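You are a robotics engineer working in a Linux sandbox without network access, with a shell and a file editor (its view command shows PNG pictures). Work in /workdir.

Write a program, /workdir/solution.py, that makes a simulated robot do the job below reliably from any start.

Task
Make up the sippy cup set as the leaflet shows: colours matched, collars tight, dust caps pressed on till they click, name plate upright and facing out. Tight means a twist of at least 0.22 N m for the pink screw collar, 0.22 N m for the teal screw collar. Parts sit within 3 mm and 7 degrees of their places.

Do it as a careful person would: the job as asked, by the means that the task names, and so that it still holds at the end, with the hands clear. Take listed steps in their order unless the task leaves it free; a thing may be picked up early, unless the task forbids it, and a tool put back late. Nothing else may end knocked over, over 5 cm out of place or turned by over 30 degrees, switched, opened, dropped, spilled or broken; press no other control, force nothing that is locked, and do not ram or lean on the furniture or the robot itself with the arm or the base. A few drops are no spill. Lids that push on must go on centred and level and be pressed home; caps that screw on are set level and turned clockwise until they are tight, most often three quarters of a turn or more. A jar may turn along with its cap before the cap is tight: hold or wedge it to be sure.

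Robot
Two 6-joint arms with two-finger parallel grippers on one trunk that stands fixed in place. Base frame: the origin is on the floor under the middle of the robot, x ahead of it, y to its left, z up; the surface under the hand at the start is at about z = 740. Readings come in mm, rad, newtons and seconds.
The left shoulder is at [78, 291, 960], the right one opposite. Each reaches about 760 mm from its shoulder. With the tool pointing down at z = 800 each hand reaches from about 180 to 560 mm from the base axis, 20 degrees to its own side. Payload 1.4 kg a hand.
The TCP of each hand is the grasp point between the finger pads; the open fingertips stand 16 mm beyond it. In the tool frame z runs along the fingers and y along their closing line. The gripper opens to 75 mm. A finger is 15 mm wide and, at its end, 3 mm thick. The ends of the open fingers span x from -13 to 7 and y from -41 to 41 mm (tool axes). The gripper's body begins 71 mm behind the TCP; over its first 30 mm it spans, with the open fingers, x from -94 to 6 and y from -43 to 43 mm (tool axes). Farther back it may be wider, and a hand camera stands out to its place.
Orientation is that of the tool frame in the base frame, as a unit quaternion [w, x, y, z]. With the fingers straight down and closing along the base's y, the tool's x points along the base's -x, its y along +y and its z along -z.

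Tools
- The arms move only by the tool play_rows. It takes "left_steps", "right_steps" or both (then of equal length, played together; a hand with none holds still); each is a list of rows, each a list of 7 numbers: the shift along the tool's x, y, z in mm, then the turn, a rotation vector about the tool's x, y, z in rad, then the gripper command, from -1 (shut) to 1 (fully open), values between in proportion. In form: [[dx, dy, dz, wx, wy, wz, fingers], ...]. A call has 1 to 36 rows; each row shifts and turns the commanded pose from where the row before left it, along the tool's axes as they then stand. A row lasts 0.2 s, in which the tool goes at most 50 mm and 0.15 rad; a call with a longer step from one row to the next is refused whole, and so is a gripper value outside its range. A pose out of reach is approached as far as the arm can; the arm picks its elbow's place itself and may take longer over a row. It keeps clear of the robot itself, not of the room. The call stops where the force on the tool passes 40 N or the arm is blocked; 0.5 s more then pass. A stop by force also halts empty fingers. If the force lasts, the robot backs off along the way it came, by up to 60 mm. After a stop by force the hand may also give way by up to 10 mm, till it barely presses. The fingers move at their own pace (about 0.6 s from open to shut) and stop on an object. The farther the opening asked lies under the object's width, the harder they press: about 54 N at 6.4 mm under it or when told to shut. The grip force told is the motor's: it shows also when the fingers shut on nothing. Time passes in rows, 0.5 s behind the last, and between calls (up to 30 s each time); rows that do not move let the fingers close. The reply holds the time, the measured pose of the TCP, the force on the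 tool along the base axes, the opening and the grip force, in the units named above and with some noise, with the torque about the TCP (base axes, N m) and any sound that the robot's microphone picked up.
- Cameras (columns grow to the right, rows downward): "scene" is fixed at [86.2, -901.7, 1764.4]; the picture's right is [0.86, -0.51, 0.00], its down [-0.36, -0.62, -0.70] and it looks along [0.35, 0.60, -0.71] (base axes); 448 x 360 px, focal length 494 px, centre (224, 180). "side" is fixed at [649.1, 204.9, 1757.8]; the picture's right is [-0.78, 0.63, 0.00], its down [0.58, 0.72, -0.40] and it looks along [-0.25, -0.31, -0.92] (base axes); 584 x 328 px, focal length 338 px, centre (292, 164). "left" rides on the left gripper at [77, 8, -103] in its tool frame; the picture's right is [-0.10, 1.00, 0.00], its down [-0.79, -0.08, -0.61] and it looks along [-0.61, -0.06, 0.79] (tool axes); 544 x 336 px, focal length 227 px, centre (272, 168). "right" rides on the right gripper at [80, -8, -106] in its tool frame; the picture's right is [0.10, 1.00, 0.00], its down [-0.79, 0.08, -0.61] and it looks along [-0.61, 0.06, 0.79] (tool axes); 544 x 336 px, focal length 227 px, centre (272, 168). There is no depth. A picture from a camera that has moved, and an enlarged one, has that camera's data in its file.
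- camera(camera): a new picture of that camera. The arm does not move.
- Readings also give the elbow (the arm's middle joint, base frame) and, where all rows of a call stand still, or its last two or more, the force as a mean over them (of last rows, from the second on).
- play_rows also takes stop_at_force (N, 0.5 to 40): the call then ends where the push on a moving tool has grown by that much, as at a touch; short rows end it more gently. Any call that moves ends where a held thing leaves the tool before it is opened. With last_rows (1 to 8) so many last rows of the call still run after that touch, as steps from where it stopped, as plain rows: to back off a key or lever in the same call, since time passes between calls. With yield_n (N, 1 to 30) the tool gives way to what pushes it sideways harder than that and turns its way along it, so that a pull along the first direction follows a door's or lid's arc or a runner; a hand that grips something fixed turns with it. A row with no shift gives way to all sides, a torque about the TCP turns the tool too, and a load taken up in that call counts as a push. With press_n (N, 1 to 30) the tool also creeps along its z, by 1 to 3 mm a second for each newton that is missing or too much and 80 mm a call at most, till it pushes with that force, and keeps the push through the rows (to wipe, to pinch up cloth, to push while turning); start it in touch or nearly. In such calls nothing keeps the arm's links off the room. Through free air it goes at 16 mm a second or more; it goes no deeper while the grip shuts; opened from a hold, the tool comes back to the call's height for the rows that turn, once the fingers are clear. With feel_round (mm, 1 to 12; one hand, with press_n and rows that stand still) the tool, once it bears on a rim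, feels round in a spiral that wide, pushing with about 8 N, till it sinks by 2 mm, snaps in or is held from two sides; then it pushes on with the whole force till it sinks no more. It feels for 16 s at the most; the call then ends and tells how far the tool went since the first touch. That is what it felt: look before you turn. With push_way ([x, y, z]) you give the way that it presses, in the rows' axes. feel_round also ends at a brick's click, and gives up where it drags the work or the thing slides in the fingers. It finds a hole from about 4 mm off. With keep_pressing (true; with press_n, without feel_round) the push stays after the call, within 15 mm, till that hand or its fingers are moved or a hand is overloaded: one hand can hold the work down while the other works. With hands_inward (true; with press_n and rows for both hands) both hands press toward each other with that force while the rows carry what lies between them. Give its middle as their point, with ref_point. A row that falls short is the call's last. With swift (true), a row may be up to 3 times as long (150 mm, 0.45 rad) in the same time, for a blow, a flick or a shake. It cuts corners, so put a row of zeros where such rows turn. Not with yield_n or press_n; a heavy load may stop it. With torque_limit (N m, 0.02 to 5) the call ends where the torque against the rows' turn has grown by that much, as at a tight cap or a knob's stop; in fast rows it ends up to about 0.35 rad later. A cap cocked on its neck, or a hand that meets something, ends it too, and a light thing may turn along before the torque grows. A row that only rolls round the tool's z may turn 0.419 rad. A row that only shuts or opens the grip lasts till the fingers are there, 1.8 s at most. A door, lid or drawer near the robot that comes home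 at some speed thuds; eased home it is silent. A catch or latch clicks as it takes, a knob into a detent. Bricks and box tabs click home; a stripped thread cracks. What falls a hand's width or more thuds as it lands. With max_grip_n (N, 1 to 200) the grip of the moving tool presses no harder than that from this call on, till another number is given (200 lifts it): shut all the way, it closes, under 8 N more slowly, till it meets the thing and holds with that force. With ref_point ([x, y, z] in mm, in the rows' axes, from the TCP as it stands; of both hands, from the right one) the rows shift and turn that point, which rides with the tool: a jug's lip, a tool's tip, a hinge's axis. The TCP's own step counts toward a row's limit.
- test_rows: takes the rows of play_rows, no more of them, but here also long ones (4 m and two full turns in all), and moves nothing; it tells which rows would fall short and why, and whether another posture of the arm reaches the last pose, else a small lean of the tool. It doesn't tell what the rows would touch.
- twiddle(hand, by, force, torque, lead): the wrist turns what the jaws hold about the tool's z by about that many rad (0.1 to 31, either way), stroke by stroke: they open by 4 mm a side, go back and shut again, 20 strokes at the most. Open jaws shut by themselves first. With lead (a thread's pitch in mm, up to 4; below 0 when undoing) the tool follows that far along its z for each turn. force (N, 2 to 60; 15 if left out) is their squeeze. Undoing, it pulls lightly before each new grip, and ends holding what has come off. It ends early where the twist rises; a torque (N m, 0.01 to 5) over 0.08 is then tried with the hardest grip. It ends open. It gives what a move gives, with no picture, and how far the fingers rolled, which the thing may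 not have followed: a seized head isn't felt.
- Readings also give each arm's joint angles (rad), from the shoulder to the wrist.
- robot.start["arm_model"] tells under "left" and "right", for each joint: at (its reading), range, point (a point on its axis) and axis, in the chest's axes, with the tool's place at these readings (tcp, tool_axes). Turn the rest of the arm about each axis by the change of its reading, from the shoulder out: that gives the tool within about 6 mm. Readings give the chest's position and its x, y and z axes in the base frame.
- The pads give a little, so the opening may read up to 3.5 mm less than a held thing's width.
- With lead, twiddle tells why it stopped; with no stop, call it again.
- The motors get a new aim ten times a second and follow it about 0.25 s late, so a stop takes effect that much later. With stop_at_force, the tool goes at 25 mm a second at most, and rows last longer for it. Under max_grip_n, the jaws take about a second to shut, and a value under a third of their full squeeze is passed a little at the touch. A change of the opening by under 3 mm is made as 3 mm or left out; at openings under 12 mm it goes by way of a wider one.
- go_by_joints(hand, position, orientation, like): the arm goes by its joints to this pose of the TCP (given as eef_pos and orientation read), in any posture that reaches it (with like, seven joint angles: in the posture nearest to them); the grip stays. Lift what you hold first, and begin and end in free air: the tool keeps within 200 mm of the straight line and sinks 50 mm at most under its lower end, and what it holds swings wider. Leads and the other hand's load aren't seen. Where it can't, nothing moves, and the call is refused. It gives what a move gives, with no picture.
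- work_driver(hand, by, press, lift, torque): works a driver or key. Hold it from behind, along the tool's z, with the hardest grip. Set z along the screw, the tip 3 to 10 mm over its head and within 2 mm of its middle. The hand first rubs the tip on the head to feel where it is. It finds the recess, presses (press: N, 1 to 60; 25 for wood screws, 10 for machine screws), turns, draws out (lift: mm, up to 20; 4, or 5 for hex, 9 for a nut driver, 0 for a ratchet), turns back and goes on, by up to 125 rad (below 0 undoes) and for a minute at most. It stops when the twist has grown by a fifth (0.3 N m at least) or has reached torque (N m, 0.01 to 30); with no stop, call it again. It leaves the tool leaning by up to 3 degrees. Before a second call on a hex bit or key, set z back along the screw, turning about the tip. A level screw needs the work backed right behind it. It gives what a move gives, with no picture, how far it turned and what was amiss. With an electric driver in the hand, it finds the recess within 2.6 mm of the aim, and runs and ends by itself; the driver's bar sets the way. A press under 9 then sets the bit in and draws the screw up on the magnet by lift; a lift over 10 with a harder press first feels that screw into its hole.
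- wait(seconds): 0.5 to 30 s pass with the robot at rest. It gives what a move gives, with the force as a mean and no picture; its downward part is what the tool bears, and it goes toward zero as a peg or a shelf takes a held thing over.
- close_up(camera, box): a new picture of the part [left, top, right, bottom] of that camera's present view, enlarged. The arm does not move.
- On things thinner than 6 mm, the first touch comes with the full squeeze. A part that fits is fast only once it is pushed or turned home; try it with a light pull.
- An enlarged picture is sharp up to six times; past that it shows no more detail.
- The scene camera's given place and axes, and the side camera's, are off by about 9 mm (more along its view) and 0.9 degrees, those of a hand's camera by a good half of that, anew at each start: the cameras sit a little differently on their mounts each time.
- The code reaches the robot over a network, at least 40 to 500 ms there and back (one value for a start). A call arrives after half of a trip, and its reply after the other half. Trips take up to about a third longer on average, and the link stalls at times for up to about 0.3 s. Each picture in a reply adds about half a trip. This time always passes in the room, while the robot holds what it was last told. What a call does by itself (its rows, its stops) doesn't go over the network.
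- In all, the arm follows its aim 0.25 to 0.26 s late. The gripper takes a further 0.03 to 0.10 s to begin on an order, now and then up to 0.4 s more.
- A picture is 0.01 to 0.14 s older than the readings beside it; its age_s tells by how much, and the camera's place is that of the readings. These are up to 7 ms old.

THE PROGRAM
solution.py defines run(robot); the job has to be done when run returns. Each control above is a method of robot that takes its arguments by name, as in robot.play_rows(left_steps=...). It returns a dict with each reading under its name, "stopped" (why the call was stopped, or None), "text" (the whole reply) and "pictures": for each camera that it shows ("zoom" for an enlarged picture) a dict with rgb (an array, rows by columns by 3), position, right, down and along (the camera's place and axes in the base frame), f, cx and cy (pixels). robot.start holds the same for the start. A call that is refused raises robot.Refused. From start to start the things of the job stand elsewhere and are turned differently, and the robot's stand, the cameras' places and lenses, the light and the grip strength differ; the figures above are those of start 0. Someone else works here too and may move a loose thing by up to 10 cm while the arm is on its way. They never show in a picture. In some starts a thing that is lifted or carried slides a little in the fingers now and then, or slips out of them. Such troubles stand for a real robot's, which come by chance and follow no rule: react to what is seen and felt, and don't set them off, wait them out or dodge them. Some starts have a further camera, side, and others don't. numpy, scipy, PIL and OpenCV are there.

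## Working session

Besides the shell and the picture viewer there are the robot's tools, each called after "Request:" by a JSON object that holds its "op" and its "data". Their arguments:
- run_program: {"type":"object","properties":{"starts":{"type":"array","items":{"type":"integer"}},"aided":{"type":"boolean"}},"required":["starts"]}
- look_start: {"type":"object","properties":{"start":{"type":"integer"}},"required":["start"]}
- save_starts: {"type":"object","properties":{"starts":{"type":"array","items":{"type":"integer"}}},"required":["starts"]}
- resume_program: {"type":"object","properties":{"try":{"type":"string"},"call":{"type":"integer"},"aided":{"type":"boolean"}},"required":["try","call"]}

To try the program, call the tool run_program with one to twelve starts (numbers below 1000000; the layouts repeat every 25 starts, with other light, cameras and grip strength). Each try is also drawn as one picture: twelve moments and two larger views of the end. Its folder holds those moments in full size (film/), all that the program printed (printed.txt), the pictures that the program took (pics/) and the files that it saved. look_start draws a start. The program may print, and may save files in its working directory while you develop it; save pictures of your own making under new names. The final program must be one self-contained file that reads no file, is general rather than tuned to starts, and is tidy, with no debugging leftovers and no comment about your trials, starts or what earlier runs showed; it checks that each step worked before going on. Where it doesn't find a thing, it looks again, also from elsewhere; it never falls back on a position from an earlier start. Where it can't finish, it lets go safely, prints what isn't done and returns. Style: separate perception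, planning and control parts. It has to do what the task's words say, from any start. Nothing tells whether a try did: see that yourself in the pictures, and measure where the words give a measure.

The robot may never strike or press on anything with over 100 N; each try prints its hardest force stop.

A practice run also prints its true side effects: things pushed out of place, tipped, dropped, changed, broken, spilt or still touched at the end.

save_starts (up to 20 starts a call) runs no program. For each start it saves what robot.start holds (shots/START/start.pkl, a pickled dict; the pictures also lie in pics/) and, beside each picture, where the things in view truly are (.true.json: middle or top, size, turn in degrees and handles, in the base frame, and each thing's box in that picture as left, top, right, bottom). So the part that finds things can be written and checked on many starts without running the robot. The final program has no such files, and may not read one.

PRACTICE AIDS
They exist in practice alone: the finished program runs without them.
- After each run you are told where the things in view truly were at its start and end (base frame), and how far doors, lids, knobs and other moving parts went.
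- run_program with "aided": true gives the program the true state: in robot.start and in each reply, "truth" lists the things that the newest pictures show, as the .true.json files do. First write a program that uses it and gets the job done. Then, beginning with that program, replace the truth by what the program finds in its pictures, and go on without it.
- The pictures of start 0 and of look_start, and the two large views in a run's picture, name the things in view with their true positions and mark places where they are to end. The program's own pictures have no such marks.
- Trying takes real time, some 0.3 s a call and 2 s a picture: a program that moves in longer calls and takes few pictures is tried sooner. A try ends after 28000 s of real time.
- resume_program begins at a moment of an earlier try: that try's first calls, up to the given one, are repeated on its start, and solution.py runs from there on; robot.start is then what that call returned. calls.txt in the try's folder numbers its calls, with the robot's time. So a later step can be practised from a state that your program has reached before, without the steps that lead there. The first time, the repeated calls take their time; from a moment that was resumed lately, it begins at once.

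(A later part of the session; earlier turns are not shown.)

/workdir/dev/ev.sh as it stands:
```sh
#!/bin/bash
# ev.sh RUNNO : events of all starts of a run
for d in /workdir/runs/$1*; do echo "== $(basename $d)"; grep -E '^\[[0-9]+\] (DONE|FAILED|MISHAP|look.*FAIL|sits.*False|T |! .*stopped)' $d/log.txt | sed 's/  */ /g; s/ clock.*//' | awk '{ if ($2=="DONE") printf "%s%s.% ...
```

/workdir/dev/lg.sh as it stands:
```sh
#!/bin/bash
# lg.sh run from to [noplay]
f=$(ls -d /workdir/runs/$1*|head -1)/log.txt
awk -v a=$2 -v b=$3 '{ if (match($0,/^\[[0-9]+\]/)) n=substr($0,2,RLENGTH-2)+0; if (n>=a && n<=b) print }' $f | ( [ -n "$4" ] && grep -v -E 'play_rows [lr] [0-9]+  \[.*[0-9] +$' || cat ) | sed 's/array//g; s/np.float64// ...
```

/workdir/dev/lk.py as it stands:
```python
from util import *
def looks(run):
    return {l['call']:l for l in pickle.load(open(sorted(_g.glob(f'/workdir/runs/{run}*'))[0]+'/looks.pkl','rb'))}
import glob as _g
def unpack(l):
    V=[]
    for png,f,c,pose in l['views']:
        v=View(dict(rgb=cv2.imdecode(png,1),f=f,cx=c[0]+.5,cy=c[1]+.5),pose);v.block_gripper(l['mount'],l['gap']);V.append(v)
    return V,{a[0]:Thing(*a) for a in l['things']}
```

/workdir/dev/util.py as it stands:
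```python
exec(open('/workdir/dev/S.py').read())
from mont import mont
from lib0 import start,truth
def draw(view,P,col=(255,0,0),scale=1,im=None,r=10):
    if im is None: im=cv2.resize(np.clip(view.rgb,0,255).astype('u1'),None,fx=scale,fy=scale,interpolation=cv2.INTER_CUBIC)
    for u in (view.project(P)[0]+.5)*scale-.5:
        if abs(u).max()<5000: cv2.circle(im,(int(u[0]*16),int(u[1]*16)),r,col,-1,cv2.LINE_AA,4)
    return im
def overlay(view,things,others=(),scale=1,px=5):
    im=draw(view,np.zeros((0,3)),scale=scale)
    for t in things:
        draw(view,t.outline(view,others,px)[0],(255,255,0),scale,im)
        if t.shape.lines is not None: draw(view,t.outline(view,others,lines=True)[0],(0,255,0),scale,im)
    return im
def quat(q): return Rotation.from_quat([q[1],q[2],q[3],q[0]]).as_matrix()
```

Request:
{"op": "run_program", "data": {"starts": [127,128,129,130,131,132,133,134,135,136,137,139]}}

```text
start 127: the program ran to its end; ended at 1189 s after 909 calls; force stops 0; side effects: none; picture: runs/025_start127/film.png
truly, at the start (base frame, mm): bamboo gift stand middle [536.0, -215.0, 762.0], turned -90.0 degrees; pink sippy cup middle [543.0, -15.0, 804.0], turned -90.0 degrees; pink handle ring middle [373.0, 370.0, 766.0], turned -4.0 degrees; drinking spout middle [640.0, 331.0, 758.0], turned 115.0 degrees; teal sippy cup middle [543.0, 75.0, 804.0], turned -90.0 degrees; teal handle ring middle [423.0, 139.0, 779.0], turned -90.0 degrees; drinking spout middle [548.0, 321.0, 767.0], turned -5.0 degrees; name plate middle [415.0, -285.0, 772.0], turned -90.0 degrees; pink screw collar middle [467.0, 19.0, 759.0], turned -91.0 degrees; pink dust cap middle [559.0, 158.0, 766.0], turned 144.0 degrees; teal screw collar middle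 [407.0, -97.0, 759.0], turned -9.0 degrees; teal dust cap middle [395.0, -193.0, 766.0], turned 160.0 degrees; wooden block middle [423.0, 287.0, 776.0], turned -90.0 degrees; wooden block middle [423.0, 139.0, 776.0], turned -90.0 degrees; black kit board middle [485.0, -15.0, 751.0], turned -90.0 degrees
truly, at the end (base frame, mm): bamboo gift stand middle [540.0, -215.0, 762.0], turned -90.0 degrees; pink sippy cup middle [672.0, -68.0, 769.0], turned -2.0 degrees; pink handle ring middle [373.0, 370.0, 766.0], turned -4.0 degrees; drinking spout middle [640.0, 331.0, 758.0], turned 115.0 degrees; teal sippy cup middle [548.0, -283.0, 816.0], turned -106.0 degrees; teal handle ring middle [548.0, -283.0, 829.0], turned -90.0 degrees; drinking spout middle [548.0, -283.0, 883.0], turned -97.0 degrees; name plate middle [500.0, -216.0, 784.0], turned -90.0 degrees; pink screw collar middle [468.0, 19.0, 759.0], turned -91.0 degrees; pink dust cap middle [518.0, 209.0, 766.0], turned 149.0 degrees; teal screw collar middle [548.0, -283.0, 871.0], turned 128.0 degrees; teal dust cap middle [548.0, -283.0, 894.0], turned 156.0 degrees; wooden block middle [423.0, 287.0, 776.0], turned -90.0 degrees; wooden block middle [424.0, 139.0, 776.0], turned -90.0 degrees
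Taking stock: the pink cup is not where it should be.
Taking stock: no hand can bring the pink cup to its place.
Taking stock: no hand can bring the pink cup to its place.
Taking stock: no hand can bring the pink cup to its place.
Taking stock: no hand can bring the pink cup to its place.
Taking stock: no hand can bring the pink cup to its place.
Not done: put the pink cup into its well; put on the pink handle ring; put a spout on the pink cup; screw the pink collar tight; turn the pink handles along the stand; press on the pink dust cap; leave the pink handles along the stand.

start 128: the program ran to its end; ended at 2008 s after 1424 calls; force stops 0; side effects: none; picture: runs/025_start128/film.png
truly, at the start (base frame, mm): bamboo gift stand middle [536.0, -165.0, 762.0], turned -90.0 degrees; pink sippy cup middle [589.0, 43.0, 804.0], turned -112.0 degrees; pink handle ring middle [569.0, 439.0, 766.0], turned 179.0 degrees; drinking spout middle [608.0, 262.0, 763.0], turned -92.0 degrees; teal sippy cup middle [543.0, 125.0, 804.0], turned -90.0 degrees; teal handle ring middle [423.0, 189.0, 779.0], turned -90.0 degrees; drinking spout middle [508.0, 336.0, 767.0], turned 53.0 degrees; name plate middle [415.0, -235.0, 772.0], turned -90.0 degrees; pink screw collar middle [448.0, 68.0, 759.0], turned 60.0 degrees; pink dust cap middle [501.0, 211.0, 766.0], turned 44.0 degrees; teal screw collar middle [423.0, -20.0, 759.0], turned 90.0 degrees; teal dust cap middle [389.0, -117.0, 766.0], turned -149.0 degrees; wooden block middle [423.0, 189.0, 776.0], turned -90.0 degrees; wooden block middle [423.0, 337.0, 776.0], turned -90.0 degrees; black kit board middle [485.0, 35.0, 751.0], turned -90.0 degrees
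truly, at the end (base frame, mm): bamboo gift stand middle [545.0, -161.0, 762.0], turned -91.0 degrees; pink sippy cup middle [553.0, -93.0, 816.0], turned -136.0 degrees; pink handle ring middle [553.0, -94.0, 829.0], turned 65.0 degrees; drinking spout middle [552.0, -93.0, 883.0], turned -170.0 degrees; teal sippy cup middle [552.0, -229.0, 816.0], turned -65.0 degrees; teal handle ring middle [552.0, -229.0, 829.0], turned -88.0 degrees; drinking spout middle [552.0, -230.0, 883.0], turned 25.0 degrees; name plate middle [504.0, -162.0, 784.0], turned -90.0 degrees; pink screw collar middle [553.0, -93.0, 871.0], turned 154.0 degrees; pink dust cap middle [553.0, -94.0, 895.0], turned 95.0 degrees; teal screw collar middle [552.0, -229.0, 871.0], turned -122.0 degrees; teal dust cap middle [552.0, -229.0, 894.0], turned -179.0 degrees; wooden block middle [424.0, 338.0, 776.0], turned -90.0 degrees; wooden block middle [425.0, 190.0, 776.0], turned -90.0 degrees
Taking stock: the pink spout is not where it should be.
Taking stock: the pink cap did not click.
Taking stock: the pink cap did not click.
Taking stock: the pink cap did not click.
Taking stock: the pink cap did not click.
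Taking stock: the pink cap did not click.
Taking stock: the pink cap did not click.
Not done: press on the pink dust cap; leave the pink handles along the stand.

start 129: the program ran to its end; ended at 2390 s after 1343 calls; force stops 0; side effects: none; picture: runs/025_start129/film.png
truly, at the start (base frame, mm): bamboo gift stand middle [542.0, -325.0, 762.0], turned -90.0 degrees; pink sippy cup middle [551.0, -125.0, 804.0], turned -90.0 degrees; pink handle ring middle [589.0, 188.0, 770.0], turned 162.0 degrees; drinking spout middle [405.0, 292.0, 758.0], turned 152.0 degrees; teal sippy cup middle [551.0, -35.0, 804.0], turned -90.0 degrees; teal handle ring middle [432.0, 30.0, 779.0], turned -90.0 degrees; drinking spout middle [594.0, 286.0, 758.0], turned -84.0 degrees; name plate middle [421.0, -394.0, 772.0], turned -90.0 degrees; pink screw collar middle [411.0, -98.0, 759.0], turned -161.0 degrees; pink dust cap middle [505.0, 64.0, 766.0], turned -180.0 degrees; teal screw collar middle [395.0, -199.0, 759.0], turned 90.0 degrees; teal dust cap middle [349.0, -413.0, 757.0], turned 39.0 degrees; black kit board middle [493.0, -125.0, 751.0], turned -90.0 degrees; wooden block middle [432.0, 30.0, 776.0], turned -90.0 degrees; wooden block middle [433.0, 178.0, 776.0], turned -90.0 degrees
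truly, at the end (base frame, mm): bamboo gift stand middle [551.0, -324.0, 762.0], turned -91.0 degrees; pink sippy cup middle [560.0, -257.0, 816.0], turned 73.0 degrees; pink handle ring middle [560.0, -257.0, 829.0], turned -91.0 degrees; drinking spout middle [558.0, -393.0, 883.0], turned 82.0 degrees; teal sippy cup middle [558.0, -392.0, 816.0], turned -81.0 degrees; teal handle ring middle [558.0, -392.0, 829.0], turned 90.0 degrees; drinking spout middle [561.0, -256.0, 883.0], turned -6.0 degrees; name plate middle [510.0, -325.0, 784.0], turned -91.0 degrees; pink screw collar middle [560.0, -257.0, 871.0], turned 175.0 degrees; pink dust cap middle [560.0, -257.0, 894.0], turned 178.0 degrees; teal screw collar middle [558.0, -392.0, 871.0], turned -108.0 degrees; teal dust cap middle [558.0, -392.0, 894.0], turned 24.0 degrees; wooden block middle [434.0, 178.0, 776.0], turned -90.0 degrees
Taking stock: the teal ring has swung round in the fingers.
The sippy cup set is made up.

start 130: the program ran to its end; ended at 1011 s after 571 calls; force stops 0; side effects: none; picture: runs/025_start130/film.png
truly, at the start (base frame, mm): bamboo gift stand middle [536.0, -165.0, 762.0], turned -90.0 degrees; pink sippy cup middle [560.0, 19.0, 804.0], turned 5.0 degrees; pink handle ring middle [473.0, 457.0, 755.0], turned -61.0 degrees; drinking spout middle [636.0, 287.0, 758.0], turned -160.0 degrees; teal sippy cup middle [513.0, 92.0, 804.0], turned -89.0 degrees; teal handle ring middle [423.0, 189.0, 779.0], turned -90.0 degrees; drinking spout middle [552.0, 277.0, 767.0], turned -112.0 degrees; name plate middle [415.0, -235.0, 772.0], turned -90.0 degrees; pink screw collar middle [387.0, 70.0, 759.0], turned 166.0 degrees; pink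 dust cap middle [543.0, 210.0, 766.0], turned 90.0 degrees; teal screw collar middle [406.0, -40.0, 759.0], turned -179.0 degrees; teal dust cap middle [387.0, -129.0, 766.0], turned 49.0 degrees; wooden block middle [423.0, 189.0, 776.0], turned -90.0 degrees; wooden block middle [423.0, 337.0, 776.0], turned -90.0 degrees; black kit board middle [485.0, 35.0, 751.0], turned -90.0 degrees; yellow t-shirt middle [671.0, -531.0, 778.0], its own corners (two of the hem, then the upper outer ends) [[575.0, -563.0, 747.0], [667.0, -566.0, 745.0], [740.0, -603.0, 748.0], [637.0, -436.0, 745.0]], the middle of its top edge [766.0, -491.0, 755.0], 23% lying open
truly, at the end (base frame, mm): bamboo gift stand middle [487.0, -155.0, 762.0], turned -70.0 degrees; pink sippy cup middle [493.0, -125.0, 803.0], turned 44.0 degrees; pink handle ring middle [423.0, 337.0, 778.0], turned -101.0 degrees; drinking spout middle [636.0, 287.0, 758.0], turned -160.0 degrees; teal sippy cup middle [622.0, -223.0, 769.0], turned -177.0 degrees; teal handle ring middle [388.0, 193.0, 760.0], turned -73.0 degrees; drinking spout middle [552.0, 277.0, 767.0], turned -112.0 degrees; name plate middle [415.0, -235.0, 772.0], turned -90.0 degrees; pink screw collar middle [387.0, 70.0, 759.0], turned 166.0 degrees; pink dust cap middle [543.0, 210.0, 766.0], turned 90.0 degrees; teal screw collar middle [376.0, -35.0, 759.0], turned 158.0 degrees; teal dust cap middle [387.0, -129.0, 766.0], turned 49.0 degrees; wooden block middle [423.0, 337.0, 776.0], turned -90.0 degrees; wooden block middle [446.0, 179.0, 776.0], turned -76.0 degrees
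Taking stock: the teal cup is not where it should be.
Taking stock: the pink cup is not where it should be.
Taking stock: the right arm falls short.
Taking stock: the right arm falls short.
Taking stock: the right arm falls short.
Taking stock: the right arm falls short.
Taking stock: the right arm falls short.
Taking stock: the right arm falls short.
Taking stock: the right arm falls short.
Taking stock: the right arm falls short.
Taking stock: the right arm falls short.
Taking stock: the right arm falls short.
Taking stock: the right arm falls short.
Taking stock: the right arm falls short.
Taking stock: the right arm falls short.
Taking stock: the right arm falls short.
Taking stock: the right arm falls short.
Taking stock: the right arm falls short.
Not done: put on the teal handle ring; put on the pink handle ring; put a spout on the teal cup; put a spout on the pink cup; screw the teal collar tight; screw the pink collar tight; turn the teal handles along the stand; turn the pink handles along the stand; put the name plate into its slot; press on the teal dust cap; press on the pink dust cap; leave the teal handles along the stand; leave the pink handles along the stand.

start 131: the program ran to its end; ended at 1828 s after 1470 calls; force stops 0; side effects: none; picture: runs/025_start131/film.png
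truly, at the start (base frame, mm): bamboo gift stand middle [536.0, -215.0, 762.0], turned -90.0 degrees; pink sippy cup middle [569.0, -13.0, 804.0], turned 73.0 degrees; pink handle ring middle [362.0, 336.0, 766.0], turned 78.0 degrees; drinking spout middle [535.0, 241.0, 767.0], turned -1.0 degrees; teal sippy cup middle [543.0, 75.0, 804.0], turned -90.0 degrees; teal handle ring middle [423.0, 139.0, 779.0], turned -90.0 degrees; drinking spout middle [643.0, 331.0, 758.0], turned 61.0 degrees; name plate middle [415.0, -285.0, 772.0], turned -90.0 degrees; pink screw collar middle [423.0, 20.0, 759.0], turned 90.0 degrees; pink dust cap middle [604.0, 166.0, 764.0], turned 5.0 degrees; teal screw collar middle [423.0, -70.0, 759.0], turned 90.0 degrees; teal dust cap middle [354.0, -295.0, 762.0], turned -85.0 degrees; wooden block middle [423.0, 139.0, 776.0], turned -90.0 degrees; wooden block middle [423.0, 287.0, 776.0], turned -90.0 degrees; black kit board middle [485.0, -15.0, 751.0], turned -90.0 degrees
truly, at the end (base frame, mm): bamboo gift stand middle [543.0, -213.0, 762.0], turned -90.0 degrees; pink sippy cup middle [551.0, -144.0, 816.0], turned 66.0 degrees; pink handle ring middle [551.0, -145.0, 829.0], turned 89.0 degrees; drinking spout middle [551.0, -281.0, 883.0], turned 133.0 degrees; teal sippy cup middle [551.0, -281.0, 816.0], turned 64.0 degrees; teal handle ring middle [552.0, -281.0, 829.0], turned 92.0 degrees; drinking spout middle [551.0, -144.0, 883.0], turned 53.0 degrees; name plate middle [503.0, -213.0, 784.0], turned -90.0 degrees; pink screw collar middle [551.0, -144.0, 871.0], turned -126.0 degrees; pink dust cap middle [551.0, -144.0, 895.0], turned -22.0 degrees; teal screw collar middle [551.0, -281.0, 871.0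], turned 52.0 degrees; teal dust cap middle [551.0, -281.0, 894.0], turned -104.0 degrees; wooden block middle [424.0, 287.0, 776.0], turned -90.0 degrees; wooden block middle [424.0, 139.0, 776.0], turned -90.0 degrees
Taking stock: something has been moved.
Taking stock: the right arm falls short.
Taking stock: the right arm falls short.
Taking stock: the right arm falls short.
Taking stock: the right arm falls short.
Taking stock: the right arm falls short.
Taking stock: the right arm falls short.
Taking stock: the right arm falls short.
Taking stock: the right arm falls short.
Taking stock: the right arm falls short.
Taking stock: the right arm falls short.
Taking stock: the right arm falls short.
Taking stock: the right arm falls short.
Not done: press on the pink dust cap; leave the teal handles along the stand; leave the pink handles along the stand.

start 132: the program ran to its end; ended at 1559 s after 1144 calls; force stops 0; side effects: none; picture: runs/025_start132/film.png
truly, at the start (base frame, mm): bamboo gift stand middle [486.0, -315.0, 762.0], turned -90.0 degrees; pink sippy cup middle [464.0, -109.0, 804.0], turned 42.0 degrees; pink handle ring middle [405.0, 290.0, 766.0], turned 174.0 degrees; drinking spout middle [565.0, 206.0, 759.0], turned -2.0 degrees; teal sippy cup middle [493.0, -25.0, 804.0], turned -90.0 degrees; teal handle ring middle [373.0, 39.0, 779.0], turned -90.0 degrees; drinking spout middle [569.0, 270.0, 758.0], turned -86.0 degrees; name plate middle [365.0, -385.0, 772.0], turned -90.0 degrees; pink screw collar middle [373.0, -80.0, 759.0], turned 90.0 degrees; pink dust cap middle [451.0, 87.0, 766.0], turned -163.0 degrees; teal screw collar middle [373.0, -170.0, 759.0], turned 90.0 degrees; teal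 dust cap middle [303.0, -352.0, 762.0], turned -31.0 degrees; wooden block middle [373.0, 187.0, 776.0], turned -90.0 degrees; wooden block middle [373.0, 39.0, 776.0], turned -90.0 degrees; black kit board middle [435.0, -115.0, 751.0], turned -90.0 degrees; sippy cup leaflet middle [721.0, -82.0, 873.0], turned -84.0 degrees
truly, at the end (base frame, mm): bamboo gift stand middle [489.0, -313.0, 762.0], turned -90.0 degrees; pink sippy cup middle [497.0, -246.0, 816.0], turned 12.0 degrees; pink handle ring middle [497.0, -246.0, 829.0], turned 89.0 degrees; drinking spout middle [497.0, -382.0, 883.0], turned 107.0 degrees; teal sippy cup middle [497.0, -381.0, 816.0], turned 97.0 degrees; teal handle ring middle [497.0, -382.0, 829.0], turned 90.0 degrees; drinking spout middle [497.0, -246.0, 883.0], turned 158.0 degrees; name plate middle [449.0, -314.0, 784.0], turned -90.0 degrees; pink screw collar middle [497.0, -246.0, 871.0], turned -141.0 degrees; pink dust cap middle [497.0, -246.0, 894.0], turned -170.0 degrees; teal screw collar middle [497.0, -381.0, 871.0], turned 55.0 degrees; teal dust cap middle [497.0, -381.0, 894.0], turned -40.0 degrees; wooden block middle [373.0, 187.0, 776.0], turned -90.0 degrees
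The sippy cup set is made up.

start 133: the program ran to its end; ended at 4325 s after 2349 calls; force stops 1, the hardest at 40 N; side effects: none; picture: runs/025_start133/film.png
truly, at the start (base frame, mm): bamboo gift stand middle [477.0, -361.0, 762.0], turned 91.0 degrees; pink sippy cup middle [404.0, -154.0, 804.0], turned -88.0 degrees; pink handle ring middle [277.0, 231.0, 770.0], turned 122.0 degrees; drinking spout middle [417.0, 155.0, 767.0], turned -7.0 degrees; teal sippy cup middle [443.0, -75.0, 804.0], turned -90.0 degrees; teal handle ring middle [323.0, -11.0, 779.0], turned -90.0 degrees; drinking spout middle [484.0, 241.0, 758.0], turned -33.0 degrees; name plate middle [315.0, -435.0, 772.0], turned -90.0 degrees; pink screw collar middle [499.0, -178.0, 759.0], turned 149.0 degrees; pink dust cap middle [421.0, 15.0, 766.0], turned -79.0 degrees; teal screw collar middle [323.0, -220.0, 759.0], turned 90.0 degrees; teal dust cap middle [328.0, -334.0, 766.0], turned 132.0 degrees; wooden block middle [323.0, 137.0, 776.0], turned -90.0 degrees; wooden block middle [323.0, -11.0, 776.0], turned -90.0 degrees; black kit board middle [385.0, -165.0, 751.0], turned -90.0 degrees
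truly, at the end (base frame, mm): bamboo gift stand middle [534.0, -358.0, 759.0], turned 121.0 degrees; pink sippy cup middle [566.0, -420.0, 811.0], turned -118.0 degrees; pink handle ring middle [568.0, -420.0, 824.0], turned 94.0 degrees; teal sippy cup middle [396.0, -226.0, 777.0], turned -29.0 degrees; teal handle ring middle [406.0, -212.0, 778.0], turned 153.0 degrees; drinking spout middle [428.0, -167.0, 778.0], turned -29.0 degrees; name plate middle [548.0, -343.0, 773.0], turned 85.0 degrees; pink screw collar middle [569.0, -420.0, 867.0], turned 24.0 degrees; pink dust cap middle [485.0, -448.0, 765.0], turned -29.0 degrees; teal screw collar middle [423.0, -177.0, 777.0], turned 151.0 degrees; teal dust cap middle [569.0, -420.0, 889.0], turned 54.0 degrees; wooden block middle [324.0, 137.0, 775.0], turned -90.0 degrees; black kit board middle [386.0, -165.0, 751.0], turned -90.0 degrees; towel basket middle [589.0, 447.0, 775.0], turned -91.0 degrees; dishtowel middle [615.0, 432.0, 765.0], its own corners [[621.0, 561.0, 745.0], [546.0, 425.0, 747.0], [673.0, 315.0, 745.0], [679.0, 444.0, 760.0]], 22% lying open
Taking stock: something has been moved.
Taking stock: the stand is not where it should be.
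Taking stock: the fingers missed the plate.
Taking stock: the fingers missed the plate.
Taking stock: the fingers missed the plate.
Taking stock: something has been moved.
Taking stock: the fingers missed the plate.
Taking stock: the teal cap did not click.
Taking stock: the pink cap did not click.
Taking stock: the teal cap did not click.
Taking stock: the teal cap did not click.
Taking stock: the pink collar is not where it should be.
Taking stock: the pink cap is not where it should be.
Taking stock: the teal cap is not to be seen.
Taking stock: the teal cap is not to be seen.
Taking stock: the teal cap is not to be seen.
Taking stock: the pink cap is not where it should be.
Taking stock: the pink cap is not where it should be.
Taking stock: the pink cap is not where it should be.
Not done: put the name plate into its slot; press on the teal dust cap; press on the pink dust cap; leave the teal handles along the stand; leave the pink handles along the stand.

start 134: the program ran to its end; ended at 2044 s after 1254 calls; force stops 0; side effects: none; picture: runs/025_start134/film.png
truly, at the start (base frame, mm): bamboo gift stand middle [536.0, -265.0, 762.0], turned -90.0 degrees; pink sippy cup middle [594.0, -64.0, 804.0], turned 134.0 degrees; pink handle ring middle [479.0, 339.0, 770.0], turned -113.0 degrees; drinking spout middle [346.0, 218.0, 758.0], turned 12.0 degrees; teal sippy cup middle [676.0, 33.0, 769.0], turned 99.0 degrees; teal handle ring middle [423.0, 89.0, 779.0], turned -90.0 degrees; drinking spout middle [577.0, 192.0, 767.0], turned 170.0 degrees; name plate middle [415.0, -335.0, 772.0], turned -90.0 degrees; pink screw collar middle [423.0, -30.0, 759.0], turned 90.0 degrees; pink dust cap middle [515.0, 109.0,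 766.0], turned 32.0 degrees; teal screw collar middle [423.0, -120.0, 759.0], turned 90.0 degrees; teal dust cap middle [356.0, -326.0, 762.0], turned 58.0 degrees; wooden block middle [423.0, 89.0, 776.0], turned -90.0 degrees; wooden block middle [423.0, 237.0, 776.0], turned -90.0 degrees; black kit board middle [485.0, -65.0, 751.0], turned -90.0 degrees
truly, at the end (base frame, mm): bamboo gift stand middle [546.0, -261.0, 762.0], turned -91.0 degrees; pink sippy cup middle [554.0, -193.0, 816.0], turned 159.0 degrees; pink handle ring middle [555.0, -194.0, 829.0], turned -92.0 degrees; drinking spout middle [553.0, -329.0, 883.0], turned -44.0 degrees; teal sippy cup middle [553.0, -329.0, 816.0], turned -156.0 degrees; teal handle ring middle [553.0, -330.0, 829.0], turned -90.0 degrees; drinking spout middle [554.0, -194.0, 883.0], turned 118.0 degrees; name plate middle [507.0, -262.0, 784.0], turned -91.0 degrees; pink screw collar middle [554.0, -193.0, 871.0], turned -140.0 degrees; pink dust cap middle [554.0, -193.0, 894.0], turned 44.0 degrees; teal screw collar middle [553.0, -329.0, 871.0], turned -152.0 degrees; teal dust cap middle [553.0, -329.0, 894.0], turned 45.0 degrees; wooden block middle [424.0, 238.0, 776.0], turned -90.0 degrees
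Taking stock: something has been moved.
Taking stock: the pink ring is not where it should be.
The sippy cup set is made up.

start 135: the program ran to its end; ended at 1999 s after 1276 calls; force stops 0; side effects: none; picture: runs/025_start135/film.png
truly, at the start (base frame, mm): bamboo gift stand middle [486.0, -315.0, 762.0], turned -90.0 degrees; pink sippy cup middle [459.0, -105.0, 804.0], turned -99.0 degrees; pink handle ring middle [384.0, 293.0, 766.0], turned 148.0 degrees; drinking spout middle [575.0, 103.0, 758.0], turned 52.0 degrees; teal sippy cup middle [493.0, -25.0, 804.0], turned -90.0 degrees; teal handle ring middle [373.0, 39.0, 779.0], turned -90.0 degrees; drinking spout middle [561.0, 281.0, 758.0], turned -161.0 degrees; name plate middle [365.0, -385.0, 772.0], turned -90.0 degrees; pink screw collar middle [369.0, -105.0, 759.0], turned 2.0 degrees; pink dust cap middle [493.0, 60.0, 766.0], turned 90.0 degrees; teal screw collar middle [352.0, -190.0, 759.0], turned -74.0 degrees; teal dust cap middle [304.0, -346.0, 762.0], turned -39.0 degrees; wooden block middle [373.0, 187.0, 776.0], turned -90.0 degrees; wooden block middle [373.0, 39.0, 776.0], turned -90.0 degrees; black kit board middle [435.0, -115.0, 751.0], turned -90.0 degrees; sippy cup leaflet middle [738.0, -195.0, 873.0], turned -108.0 degrees
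truly, at the end (base frame, mm): bamboo gift stand middle [489.0, -314.0, 762.0], turned -90.0 degrees; pink sippy cup middle [497.0, -246.0, 816.0], turned -114.0 degrees; pink handle ring middle [497.0, -247.0, 829.0], turned 90.0 degrees; drinking spout middle [497.0, -246.0, 883.0], turned 56.0 degrees; teal sippy cup middle [497.0, -382.0, 816.0], turned -77.0 degrees; teal handle ring middle [497.0, -381.0, 829.0], turned -90.0 degrees; name plate middle [448.0, -315.0, 784.0], turned -90.0 degrees; pink screw collar middle [497.0, -246.0, 871.0], turned 158.0 degrees; pink dust cap middle [497.0, -246.0, 894.0], turned 82.0 degrees; teal screw collar middle [497.0, -382.0, 871.0], turned 84.0 degrees; teal dust cap middle [497.0, -382.0, 894.0], turned -44.0 degrees; wooden block middle [373.0, 187.0, 776.0], turned -90.0 degrees; black kit board middle [436.0, -115.0, 751.0], turned -90.0 degrees
Taking stock: the pink spout is not where it should be.
Taking stock: no hand can bring the plate to its place.
Taking stock: no hand can bring the plate to its place.
Taking stock: no hand can bring the plate to its place.
Taking stock: the fingers missed the plate.
Taking stock: the fingers missed the plate.
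Taking stock: the plate is not where it should be.
Not done: put the name plate into its slot.

start 136: the program ran to its end; ended at 1564 s after 1129 calls; force stops 0; side effects: none; picture: runs/025_start136/film.png
truly, at the start (base frame, mm): bamboo gift stand middle [536.0, -365.0, 762.0], turned -90.0 degrees; pink sippy cup middle [584.0, -175.0, 804.0], turned 153.0 degrees; pink handle ring middle [532.0, 219.0, 766.0], turned 4.0 degrees; drinking spout middle [636.0, 92.0, 758.0], turned -131.0 degrees; teal sippy cup middle [486.0, -117.0, 804.0], turned -163.0 degrees; teal handle ring middle [423.0, -11.0, 779.0], turned -90.0 degrees; drinking spout middle [414.0, 217.0, 763.0], turned -123.0 degrees; name plate middle [415.0, -435.0, 772.0], turned -90.0 degrees; pink screw collar middle [387.0, -128.0, 759.0], turned 163.0 degrees; pink dust cap middle [583.0, 12.0, 766.0], turned -87.0 degrees; teal screw collar middle [391.0, -214.0, 759.0], turned 101.0 degrees; teal dust cap middle [349.0, -351.0, 757.0], turned 128.0 degrees; wooden block middle [423.0, 137.0, 776.0], turned -90.0 degrees; wooden block middle [423.0, -11.0, 776.0], turned -90.0 degrees; black kit board middle [485.0, -165.0, 751.0], turned -90.0 degrees
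truly, at the end (base frame, mm): bamboo gift stand middle [543.0, -364.0, 762.0], turned -90.0 degrees; pink sippy cup middle [550.0, -297.0, 816.0], turned 142.0 degrees; pink handle ring middle [549.0, -297.0, 829.0], turned -91.0 degrees; drinking spout middle [549.0, -297.0, 883.0], turned 128.0 degrees; teal sippy cup middle [550.0, -432.0, 816.0], turned 138.0 degrees; teal handle ring middle [550.0, -432.0, 829.0], turned -89.0 degrees; drinking spout middle [550.0, -431.0, 883.0], turned -169.0 degrees; name plate middle [503.0, -363.0, 784.0], turned -90.0 degrees; pink screw collar middle [550.0, -297.0, 871.0], turned -48.0 degrees; pink dust cap middle [550.0, -297.0, 894.0], turned -93.0 degrees; teal screw collar middle [550.0, -432.0, 871.0], turned -122.0 degrees; teal dust cap middle [550.0, -432.0, 894.0], turned 112.0 degrees; wooden block middle [424.0, 137.0, 776.0], turned -90.0 degrees; black kit board middle [486.0, -165.0, 751.0], turned -90.0 degrees
The sippy cup set is made up.

start 137: the program ran to its end; ended at 1661 s after 1126 calls; force stops 0; side effects: none; picture: runs/025_start137/film.png
truly, at the start (base frame, mm): bamboo gift stand middle [536.0, -365.0, 762.0], turned -90.0 degrees; pink sippy cup middle [543.0, -165.0, 804.0], turned -90.0 degrees; pink handle ring middle [376.0, 193.0, 770.0], turned -14.0 degrees; drinking spout middle [529.0, 224.0, 762.0], turned 118.0 degrees; teal sippy cup middle [543.0, -75.0, 804.0], turned -90.0 degrees; teal handle ring middle [423.0, -11.0, 779.0], turned -90.0 degrees; drinking spout middle [641.0, 126.0, 758.0], turned 132.0 degrees; name plate middle [415.0, -435.0, 772.0], turned -90.0 degrees; pink screw collar middle [447.0, -143.0, 759.0], turned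 -69.0 degrees; pink dust cap middle [566.0, 14.0, 766.0], turned 22.0 degrees; teal screw collar middle [395.0, -247.0, 759.0], turned -157.0 degrees; teal dust cap middle [364.0, -523.0, 762.0], turned 103.0 degrees; wooden block middle [423.0, 137.0, 776.0], turned -90.0 degrees; wooden block middle [423.0, -11.0, 776.0], turned -90.0 degrees; black kit board middle [485.0, -165.0, 751.0], turned -90.0 degrees
truly, at the end (base frame, mm): bamboo gift stand middle [541.0, -364.0, 762.0], turned -89.0 degrees; pink sippy cup middle [548.0, -295.0, 816.0], turned -106.0 degrees; pink handle ring middle [548.0, -295.0, 829.0], turned 91.0 degrees; drinking spout middle [549.0, -432.0, 883.0], turned 20.0 degrees; teal sippy cup middle [549.0, -431.0, 816.0], turned -138.0 degrees; teal handle ring middle [550.0, -432.0, 829.0], turned -92.0 degrees; drinking spout middle [548.0, -296.0, 883.0], turned 52.0 degrees; name plate middle [501.0, -364.0, 784.0], turned -89.0 degrees; pink screw collar middle [548.0, -295.0, 871.0], turned 92.0 degrees; pink dust cap middle [548.0, -295.0, 894.0], turned 23.0 degrees; teal screw collar middle [549.0, -431.0, 871.0], turned -44.0 degrees; teal dust cap middle [549.0, -431.0, 894.0], turned 110.0 degrees; wooden block middle [424.0, 137.0, 776.0], turned -90.0 degrees; black kit board middle [487.0, -165.0, 751.0], turned -90.0 degrees
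Taking stock: the pink ring is not where it should be.
The sippy cup set is made up.

start 139: the program ran to its end; ended at 1942 s after 1451 calls; force stops 0; side effects: none; picture: runs/025_start139/film.png
truly, at the start (base frame, mm): bamboo gift stand middle [536.0, -265.0, 762.0], turned -90.0 degrees; pink sippy cup middle [520.0, -67.0, 804.0], turned -78.0 degrees; pink handle ring middle [494.0, 308.0, 770.0], turned -56.0 degrees; drinking spout middle [623.0, 293.0, 758.0], turned -120.0 degrees; teal sippy cup middle [661.0, 21.0, 785.0], turned -94.0 degrees; teal handle ring middle [423.0, 89.0, 779.0], turned -90.0 degrees; drinking spout middle [350.0, 200.0, 758.0], turned -174.0 degrees; name plate middle [415.0, -335.0, 772.0], turned -90.0 degrees; pink screw collar middle [423.0, -30.0, 759.0], turned 90.0 degrees; pink dust cap middle [587.0, 112.0, 766.0], turned -159.0 degrees; teal screw collar middle [423.0, -120.0, 759.0], turned 90.0 degrees; teal dust cap middle [391.0, -251.0, 766.0], turned 1.0 degrees; wooden block middle [423.0, 89.0, 776.0], turned -90.0 degrees; wooden block middle [423.0, 237.0, 776.0], turned -90.0 degrees; black kit board middle [485.0, -65.0, 751.0], turned -90.0 degrees
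truly, at the end (base frame, mm): bamboo gift stand middle [542.0, -264.0, 762.0], turned -90.0 degrees; pink sippy cup middle [550.0, -195.0, 816.0], turned -77.0 degrees; pink handle ring middle [550.0, -195.0, 829.0], turned -90.0 degrees; drinking spout middle [550.0, -195.0, 883.0], turned -170.0 degrees; teal sippy cup middle [550.0, -331.0, 816.0], turned -38.0 degrees; teal handle ring middle [549.0, -332.0, 829.0], turned -89.0 degrees; drinking spout middle [550.0, -331.0, 883.0], turned 125.0 degrees; name plate middle [501.0, -265.0, 784.0], turned -90.0 degrees; pink screw collar middle [550.0, -195.0, 871.0], turned -115.0 degrees; pink dust cap middle [550.0, -195.0, 894.0], turned -138.0 degrees; teal screw collar middle [550.0, -331.0, 871.0], turned -157.0 degrees; teal dust cap middle [550.0, -331.0, 894.0], turned -11.0 degrees; wooden block middle [424.0, 237.0, 776.0], turned -90.0 degrees
The sippy cup set is made up.
```

```bash
cd /workdir; W=130 dev/ev.sh 025 | awk '!(/MISHAP (the right arm falls short|no hand|the .* is not to be seen)/ && seen[$0 ~ /short/ ? "s" n : "n" n]++>1) {print} /^==/ {n++}' | grep -v -E '\] T |FAILED' | cut -c1-200
```

```text
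== 025_start127
[78]cup.t 
   [82] look r FAIL dtool [-0. 0.7 1.7] | pink cup 0.04 [0. 0. 0. 0. 0. 0.] [532.1 -15.1 749. ]
   [82] MISHAP the pink cup is not where it should be
   [109] MISHAP no hand can bring the pink cup to its place
   [135] MISHAP no hand can bring the pink cup to its place
[285]ring.t [383]spou.t [624]scre.t [689]squa.t 
   [741] sits plate False [ 0.3 12.8 2.6 11.7 2.1 -1.4]
   [781] sits plate False [ 1.9 -5.6 6.8 -9.1 -0.8 1.7]
   [781] sits plate False [ 1.9 -5.6 6.8 -9.1 -0.8 1.7]
[827]plat. [886]cap_.t [907]squa.t 
== 025_start128
[93]cup.t [156]cup.p [192]ring.t [229]ring.p [325]spou.t 
   [381] look l FAIL dtool [-0.2 -1.1 0. ] | pink spout 0.23 [-0.9 0.4 -0.5 -4.4 -2.6 -0. ] [542.6 -95.5 865.3] | stand 0.53 [ 0.2 -0
   [385] look l FAIL dtool [0.5 0.1 1.6] | pink spout 0.22 [-1.8 1.1 2.7 0.9 1.8 -0.1] [540.8 -94.4 868. ] | stand 0.48 [-0.5 -0.6 -0
   [385] MISHAP the pink spout is not where it should be
[414]spou.p [643]scre.t 
   [694] sits pink collar False [ 1.4 1.3 4.3 -0.1 -0.1 0.2]
[915]scre.p [935]squa.t [938]squa.p [997]plat. [1058]cap_.t 
   [1133] MISHAP the pink cap did not click
   [1185] MISHAP the pink cap did not click
   [1236] MISHAP the pink cap did not click
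   [1288] MISHAP the pink cap did not click
   [1341] MISHAP the pink cap did not click
   [1393] MISHAP the pink cap did not click
[1423]squa.t 
== 025_start129
[80]cup.t [138]cup.p 
   [189] sits teal ring False [ 14.9 8.2 17.6 11.5 -20.1 -3.4]
   [192] MISHAP the teal ring has swung round in the fingers
[351]ring.p [392]ring.t [476]spou.t [574]spou.p [801]scre.t [1024]scre.p [1076]squa.t [1095]squa.p 
   [1137] sits plate False [ 0.6 1.2 6.7 0.6 -0.2 -0.4]
[1158]plat. [1233]cap_.t [1320]cap_.p [1324]squa.t [1342]squa.p 
== 025_start130
[80]cup.t [136]cup.p 
   [155] look r FAIL dtool [-0.6 -0.3 0.6] | teal cup 0.12 [0. 0. 0. 0. 0. 0.] [ 537. -239.4 760.8] | stand 0.41 [-0.1 -0.3 -0.3] | h
   [155] MISHAP the teal cup is not where it should be
   [277] look l FAIL dtool [ 0.4 -0.2 -0. ] | pink cup 0.09 [0. 0. 0. 0. 0. 0.] [465.2 -93.8 761.1] | stand 0.31 [ 0.3 -0.2 0.1] | he
   [277] MISHAP the pink cup is not where it should be
   [340] MISHAP the right arm falls short
   [383] MISHAP the right arm falls short
== 025_start131
   [44] MISHAP(no) strayed teal collar
[61]cup.t [132]cup.p [201]ring.t 
   [238] MISHAP(no) board slid [-1. -1.8 0. 0. 0. -0.2]
[277]ring.p 
   [281] MISHAP(no) strayed pink spout
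   [281] MISHAP something has been moved
   [345] MISHAP(no) board slid [1.5 2. 0. 0. 0. 0.1]
[350]spou.p [450]spou.t [675]scre.t [934]scre.p [964]squa.t [995]squa.p 
   [1051] sits plate False [ 1.4 1.1 9.3 4.2 -3.1 -0.6]
   [1098] sits plate False [ 2.2 -9.8 7. -9.5 -1. 1.9]
   [1098] sits plate False [ 2.2 -9.8 7. -9.5 -1. 1.9]
[1167]plat. 
   [1226] sits teal cap False [ 2.3 0.1 3.6 0. 0.3 -0. ]
[1275]cap_.t 
   [1343] MISHAP the right arm falls short
   [1382] MISHAP the right arm falls short
== 025_start132
[77]cup.t [130]cup.p [178]ring.t [278]ring.p [372]spou.t [455]spou.p [666]scre.t [903]scre.p [930]squa.t [948]squa.p [1006]plat. [1072]cap_.t [1136]cap_.p [1140]squa.t [1143]squa.p 
== 025_start133
   [29] MISHAP(no) strayed pink cup
   [29] MISHAP something has been moved
[88]cup.p [124]cup.t [162]ring.t [214]ring.p [312]spou.t [374]spou.p [576]scre.t [800]scre.p [818]squa.t [839]squa.p 
   [863] look r FAIL dtool [ 1.3 -0.3 -1.4] | stand 0.15 [0. 0. 0. 0. 0. 0.] [ 474.9 -357.7 749.3] | held 0.6 [-0.1 -0.5 0.1 1. 0.2 0
   [863] MISHAP the stand is not where it should be
   [881] ! travel the right arm was stopped
   [881] ! set_down the right arm was stopped
   [923] MISHAP the fingers missed the plate
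   [963] MISHAP the fingers missed the plate
   [1002] MISHAP the fingers missed the plate
   [1036] MISHAP(no) strayed stand
   [1036] MISHAP something has been moved
   [1073] MISHAP the fingers missed the plate
   [1173] sits teal cap False [ 4.6 0.8 1.2 -0.4 -1.1 -0. ]
   [1193] sits teal cap False [-1.6 0.6 3.9 -0.4 -7.8 -0.7]
   [1220] MISHAP the teal cap did not click
   [1351] MISHAP the pink cap did not click
   [1378] sits teal cap False [-7.3 -6.1 -0.3 -1. -2. -0.6]
   [1425] sits teal cap False [-5.6 -5.7 1.6 7.7 -7.9 1.8]
   [1429] sits teal cap False [-13.1 -17. 1.4 7.7 -7.3 -3.4]
   [1429] sits teal cap False [-13.1 -17. 1.4 7.7 -7.3 -3.4]
   [1495] MISHAP the teal cap did not click
   [1522] sits teal cap False [-6. -6.5 -2.6 1.1 2.5 0.1]
   [1619] MISHAP the teal cap did not click
   [1646] sits pink cap False [-6. -7.1 0. -0.6 3.3 -1. ]
   [1706] sits pink cap False [ 0.8 -3.4 3.6 4.5 -0. -0.8]
   [1710] sits pink cap False [-0.8 -2.3 3.1 4.6 -0. -3.2]
   [1710] sits pink cap False [-0.8 -2.3 3.1 4.6 -0. -3.2]
   [1727] look r FAIL dtool [ 0.5 -1. -0.2] | pink collar 0.13 [0. 0. 0. 0. 0. 0.] [ 493.4 -296.4 861.2] | stand 0.16 [0. 0. 0.] | he
   [1727] MISHAP the pink collar is not where it should be
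   [1859] look r FAIL dtool [-1.8 1.3 0.4] | pink cap 0.6 [-0.2 0.1 1.5 -0.7 1.9 3.4] [ 558.9 -414.8 877.4] | stand 0.28 [-1.3 -0.7 -
   [1863] look r FAIL dtool [0.6 0.9 0.1] | pink cap 0.59 [ 3.3 1. -2.8 8.1 -5.3 0. ] [ 562.1 -413.9 874.6] | stand 0.1 [0. 0. 0.]
   [1863] MISHAP the pink cap is not where it should be
   [1941] MISHAP the teal cap is not to be seen
   [2019] MISHAP the teal cap is not to be seen
   [2180] look r FAIL dtool [-1. -1.1 1.9] | pink cap 0.16 [0. 0. 0. 0. 0. 0.] [ 492. -440.7 766. ]
   [2180] MISHAP the pink cap is not where it should be
   [2264] look r FAIL dtool [-0.3 -0. 0.3] | pink cap 0.15 [0. 0. 0. 0. 0. 0.] [ 492.5 -440.6 765.4]
   [2264] MISHAP the pink cap is not where it should be
   [2348] look r FAIL dtool [ 0.1 0.4 -0.2] | pink cap 0.17 [0. 0. 0. 0. 0. 0.] [ 492.4 -441. 765. ]
   [2348] MISHAP the pink cap is not where it should be
== 025_start134
   [83] MISHAP(no) strayed pink cup
   [83] MISHAP(no) strayed teal collar
   [83] MISHAP(no) strayed pink collar
   [83] MISHAP something has been moved
[153]cup.p [235]cup.t [282]ring.t 
   [286] look l FAIL dtool [ 1. 0.6 -0.4] | pink ring 0.12 [0. 0. 0. 0. 0. 0.] [477.5 337. 743.7]
   [286] MISHAP the pink ring is not where it should be
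[409]ring.p [446]spou.t [518]spou.p [747]scre.t [1002]scre.p [1020]squa.t [1060]squa.p [1104]plat. [1169]cap_.t [1246]cap_.p [1250]squa.t [1253]squa.p 
== 025_start135
[80]cup.t [114]cup.p [173]ring.t [248]ring.p [333]spou.t 
   [337] look r FAIL dtool [-0.6 1.1 0.1] | pink spout 0.03 [0. 0. 0. 0. 0. 0.] [575.9 97.7 740. ]
   [337] MISHAP the pink spout is not where it should be
[410]spou.p [595]scre.t 
   [651] sits pink collar False [ 0.5 1.2 3.4 -1.8 0.2 0.3]
[817]scre.p [852]squa.t [870]squa.p 
   [935] sits plate False [-8. -0.7 -1.4 -0. 19.4 0.9]
   [935] sits plate False [-8. -0.7 -1.4 -0. 19.4 0.9]
   [935] MISHAP no hand can bring the plate to its place
   [961] sits plate False [-10.7 -1. -3.6 -0.5 16.9 -0.3]
   [961] MISHAP no hand can bring the plate to its place
   [987] sits plate False [-8.7 -0.8 -4.2 0. 14.3 -0.3]
   [1026] MISHAP the fingers missed the plate
   [1068] MISHAP the fingers missed the plate
   [1102] look r FAIL dtool [-0.1 0.3 -0.3] | plate 0.16 [0. 0. 0. 0. 0. 0.] [ 361. -389.4 747.3]
   [1102] MISHAP the plate is not where it should be
[1191]cap_.t [1268]cap_.p [1272]squa.t [1275]squa.p 
== 025_start136
[75]cup.t [116]cup.p [168]ring.t [250]ring.p [299]spou.t [370]spou.p [610]scre.t [837]scre.p [857]squa.t [876]squa.p [932]plat. [1028]cap_.t [1104]cap_.p [1108]squa.t [1128]squa.p 
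== 025_start137
[59]cup.t [93]cup.p 
   [133] sits teal ring False [ 3.4 2.5 -0.9 2. -4.1 -0.5]
[157]ring.t 
   [160] look r FAIL dtool [-1. 0.5 0.6] | pink ring 0.11 [0. 0. 0. 0. 0. 0.] [373.9 187.6 743.4]
   [160] MISHAP the pink ring is not where it should be
[263]ring.p [353]spou.t [428]spou.p [645]scre.t [875]scre.p [878]squa.t [904]squa.p 
   [944] sits plate False [ 1.7 -2.9 8.8 -1.1 -1.2 -0.5]
[974]plat. [1043]cap_.t [1118]cap_.p [1122]squa.t [1125]squa.p 
== 025_start139
   [96] MISHAP(no) strayed teal cap
[124]cup.t [186]cup.p [234]ring.t 
   [299] sits pink ring False [ 1.3 -0.1 -3.5 -0.7 -1.7 -0.1]
[328]ring.p [388]spou.t [475]spou.p [733]scre.t [988]scre.p [1038]squa.t [1116]squa.p [1178]plat. [1274]cap_.t [1373]cap_.p [1397]squa.t [1446]squa.p 
```

```bash
cd /workdir && W=150 dev/lg.sh 025_start127 26 60 | grep -v -E 'line_up' | head -50; cd dev; cat wide.py; python3 wide.py 025_start127 $(python3 -c "
from lk import *
print(','.join(str(k) for k in sorted(looks('025_start127'))[:6]))")
```

```text
[26] find stand [525.8 -215.4 749.1] 0 was None
[26] find block 1 [412.5 286.9 749 ] 0 was None
[26] find block 2 [412.7 138.9 749 ] 0 was None
[26] find teal cup [532.3 74.7 749 ] 0 was None
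[26] find pink cup [532.1 -15.1 749 ] 0 was None
[26] find teal ring [412.7 139.1 752.5] 1 was None
[26] find pink ring [362.1 370.1 740.3] 0 was None
[26] find teal collar [396.9 -97.5 749 ] 0 was None
[26] find pink collar [457 18.8 749 ] 0 was None
[26] find teal cap [384.6 -193.6 749 ] 0 was None
[26] find pink cap [550.7 157.6 749.5] 9 was None
[26] find teal spout [538.4 321.3 749 ] 0 was None
[26] find pink spout [631.1 331.9 740 ] 0 was None
[26] find plate [404.9 -285.2 749 ] 0 was None
[26] > approach 'right' 'teal cup' 52 35 0 0 [532.3 74.7 749 ] 0
[26] > travel 'right' [504.8 30.9 891.9]
[27] r 22 [524.5 36.4 893.5] F [-0.6 -1.5 2 ] M [-0.03 0.07 -0.02] gap 75.1 0.0 
[28] r 2 [521.8 34.2 885.3] F [7.7 6 0.4] M [-0.01 0.06 -0.09] gap 75.1 0.0 
[29] r 2 [523.5 35.3 890 ] F [6.7 4.9 1.2] M [-0.03 0.01 0.0] gap 75.1 0.0 
[31] look r dtool [4.3 2.9 -2.4] | teal cup 0.58 [0.4 0.3 0 -0 0 -0 ] [532.7 75 749 ]
[32] r 7 [540.2 68.1 832.7] F [-7.9 -6.1 -0.2] M [-0.02 0.04 0.03] gap 75.1 0.1 
[33] r 2 [543.9 70.9 829.2] F [7.6 5.5 0.1] M [-0.06 0.07 0.09] gap 75.1 0.1 
[34] r 2 [542.6 70.3 829.4] F [8.5 5.4 -0.7] M [0.02 0.01 0.02] gap 75.1 0.1 
[36] look r dtool [1.9 -1.9 0.4] | teal cup 0.57 [-0 0.2 -0 -0 -0 0 ] [532.7 75.1 749 ]
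[37] r 3 [546.1 80.4 822.1] F [-6.4 -4.9 0.7] M [0.03 -0.02 0.04] gap 75.1 0.1 
[38] r 2 [545.1 78.2 819.9] F [-4.4 -4.5 0.2] M [0.02 -0.02 0.0] gap 75.1 0.0 
[39] r 2 [544.2 78.6 819.7] F [0.4 -0.8 0.9] M [0.01 0.01 -0.03] gap 75.1 0.1 
[40] r 3 {'max_grip_n': 25} [544.4 79.4 817.9] F [1.2 1.2 -0.1] M [0.03 0.02 0.01] gap 57.0 23.6 
[41] r 3 [542.8 78.1 838.5] F [5.7 4.4 -0.5] M [0.04 0.0 0.0] gap 57.0 23.9 
[42] r 2 [543.7 79.2 843 ] F [0.5 -1.2 -1.4] M [0.01 0.03 0.01] gap 57.0 23.8 
[44] look r dtool [0 -0.6 -0.5] | held 0.61 [-0.4 0 0.4 0.2 -0 0 ]
[44] > set_down 'stand' [532.9 -283.4 761.1]
[44] > travel 'right' [532.7 -283.9 853.7]
[45] r 26 [526.7 62.8 927.2] F [0 0.9 -2.9] M [0.05 -0.02 -0.03] gap 57.0 24.5 right hand out of reach approached as far as the arm can: row 5 row 5: 
[46] r 27 [559.2 -282.4 856.5] F [-7.3 0.8 -1 ] M [-0.01 0.01 -0.05] gap 57.0 24.3 
[47] r 3 [542.6 -282.6 847.4] F [2.8 0 -1.8] M [-0.06 0.04 -0.04] gap 57.0 24.5 
[48] r 2 [546.2 -281.9 850.8] F [5.8 -0.6 -2.1] M [-0.07 0.04 -0.01] gap 57.0 23.4 
[50] look r dtool [0.8 -1.1 -0 ] | stand 0.7 [-0.3 0 0 0 0 0 ] [525.5 -215.4 749.1] | held 0.66 [-0 -0.1 0 -0 0 -0 ]
[51] r 2 [543.9 -281.5 851.5] F [6.2 -0.6 -1.2] M [-0.05 0.06 0.01] gap 57.0 23.7 
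[53] look r dtool [1 -0.7 -0.1] | stand 0.69 [0.4 -0.4 -0 0 -0 -0.1] [525.9 -215.8 749.1] | held 0.65 [-0 0 0 0 -0 0.]
[53] > lower 17  'miss' [-0.7 1  -8.4 0.3 -0.1 -0.2]
[54] r 3 [542.8 -281.4 849.2] F [-0.4 -0.3 -0.5] M [-0.02 0.03 0.01] gap 57.0 23.9 
[55] r 3 [543.1 -280.6 847 ] F [5.3 -0.6 -1.1] M [-0.05 0.03 0.04] gap 57.0 24.1 
[56] r 3 [543.6 -280.8 845.1] F [1.7 0 0.2] M [-0.06 0.04 0.01] gap 57.0 24.2 
[57] r 2 [544.1 -279.8 844.8] F [-5.5 1 -1.1] M [-0.04 0.04 -0.01] gap 57.0 24.0 
[58] r 3 [544 -280.2 844.2] F [-1.4 0.7 -0.1] M [-0.01 0.0 0.0] gap 57.0 24.0 
[60] look r dtool [0.2 -0.4 0.7] | stand 0.63 [0.1 0 -0 0 -0 -0 ] [525.9 -215.8 749.1] | held 0.66 [-0 -0 -0 0 -0 -0.]
from lk import *
L=looks(sys.argv[1]);ims=[]
cs=[int(c) for c in sys.argv[2].split(',')]
for c in cs:
    l=L[c];V,T=unpack(l);ims.append(overlay(V[1],list(T.values()),list(T.values()),1.5))
mont(ims,2,'/workdir/tmp/a.png',1,cs)
```

```bash
cd /workdir && grep -h "^\[45\]" runs/025_start127/log.txt | cut -c100-500; grep -c "out of reach" runs/025_*/log.txt; grep -h -o "out of reach.\{0,200\}" runs/025*/log.txt | sed 's/[0-9.]\+ mm/N/g; s/[0-9.]\+ rad/N/; s/row [0-9, ]*//g' | sort | uniq -c | sort -rn | head
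```

```text
5  right hand out of reach, approached as far as the arm can: row 5 (row 5: the arm can't take that pose from this posture; short by 23.0 mm and 0.0 rad)
runs/025_start127/log.txt:1
runs/025_start128/log.txt:0
runs/025_start129/log.txt:0
runs/025_start130/log.txt:160
runs/025_start131/log.txt:125
runs/025_start132/log.txt:0
runs/025_start133/log.txt:10
runs/025_start134/log.txt:0
runs/025_start135/log.txt:0
runs/025_start136/log.txt:0
runs/025_start137/log.txt:0
runs/025_start139/log.txt:7
    196 out of reach, approached as far as the arm can: (: the arm would meet the robot's body; short by N and N)
     70 out of reach, approached as far as the arm can: (: joint 4 at its end (1 is at the shoulder); short by N and N)
     16 out of reach, approached as far as the arm can: (: the arm can't take that pose from this posture; short by N and N)
     14 out of reach, approached as far as the arm can: (: the arm is stretched; short by N and N)
      7 out of reach, approached as far as the arm can: (: joint 4, 6 at its end (1 is at the shoulder); short by N and N)
```

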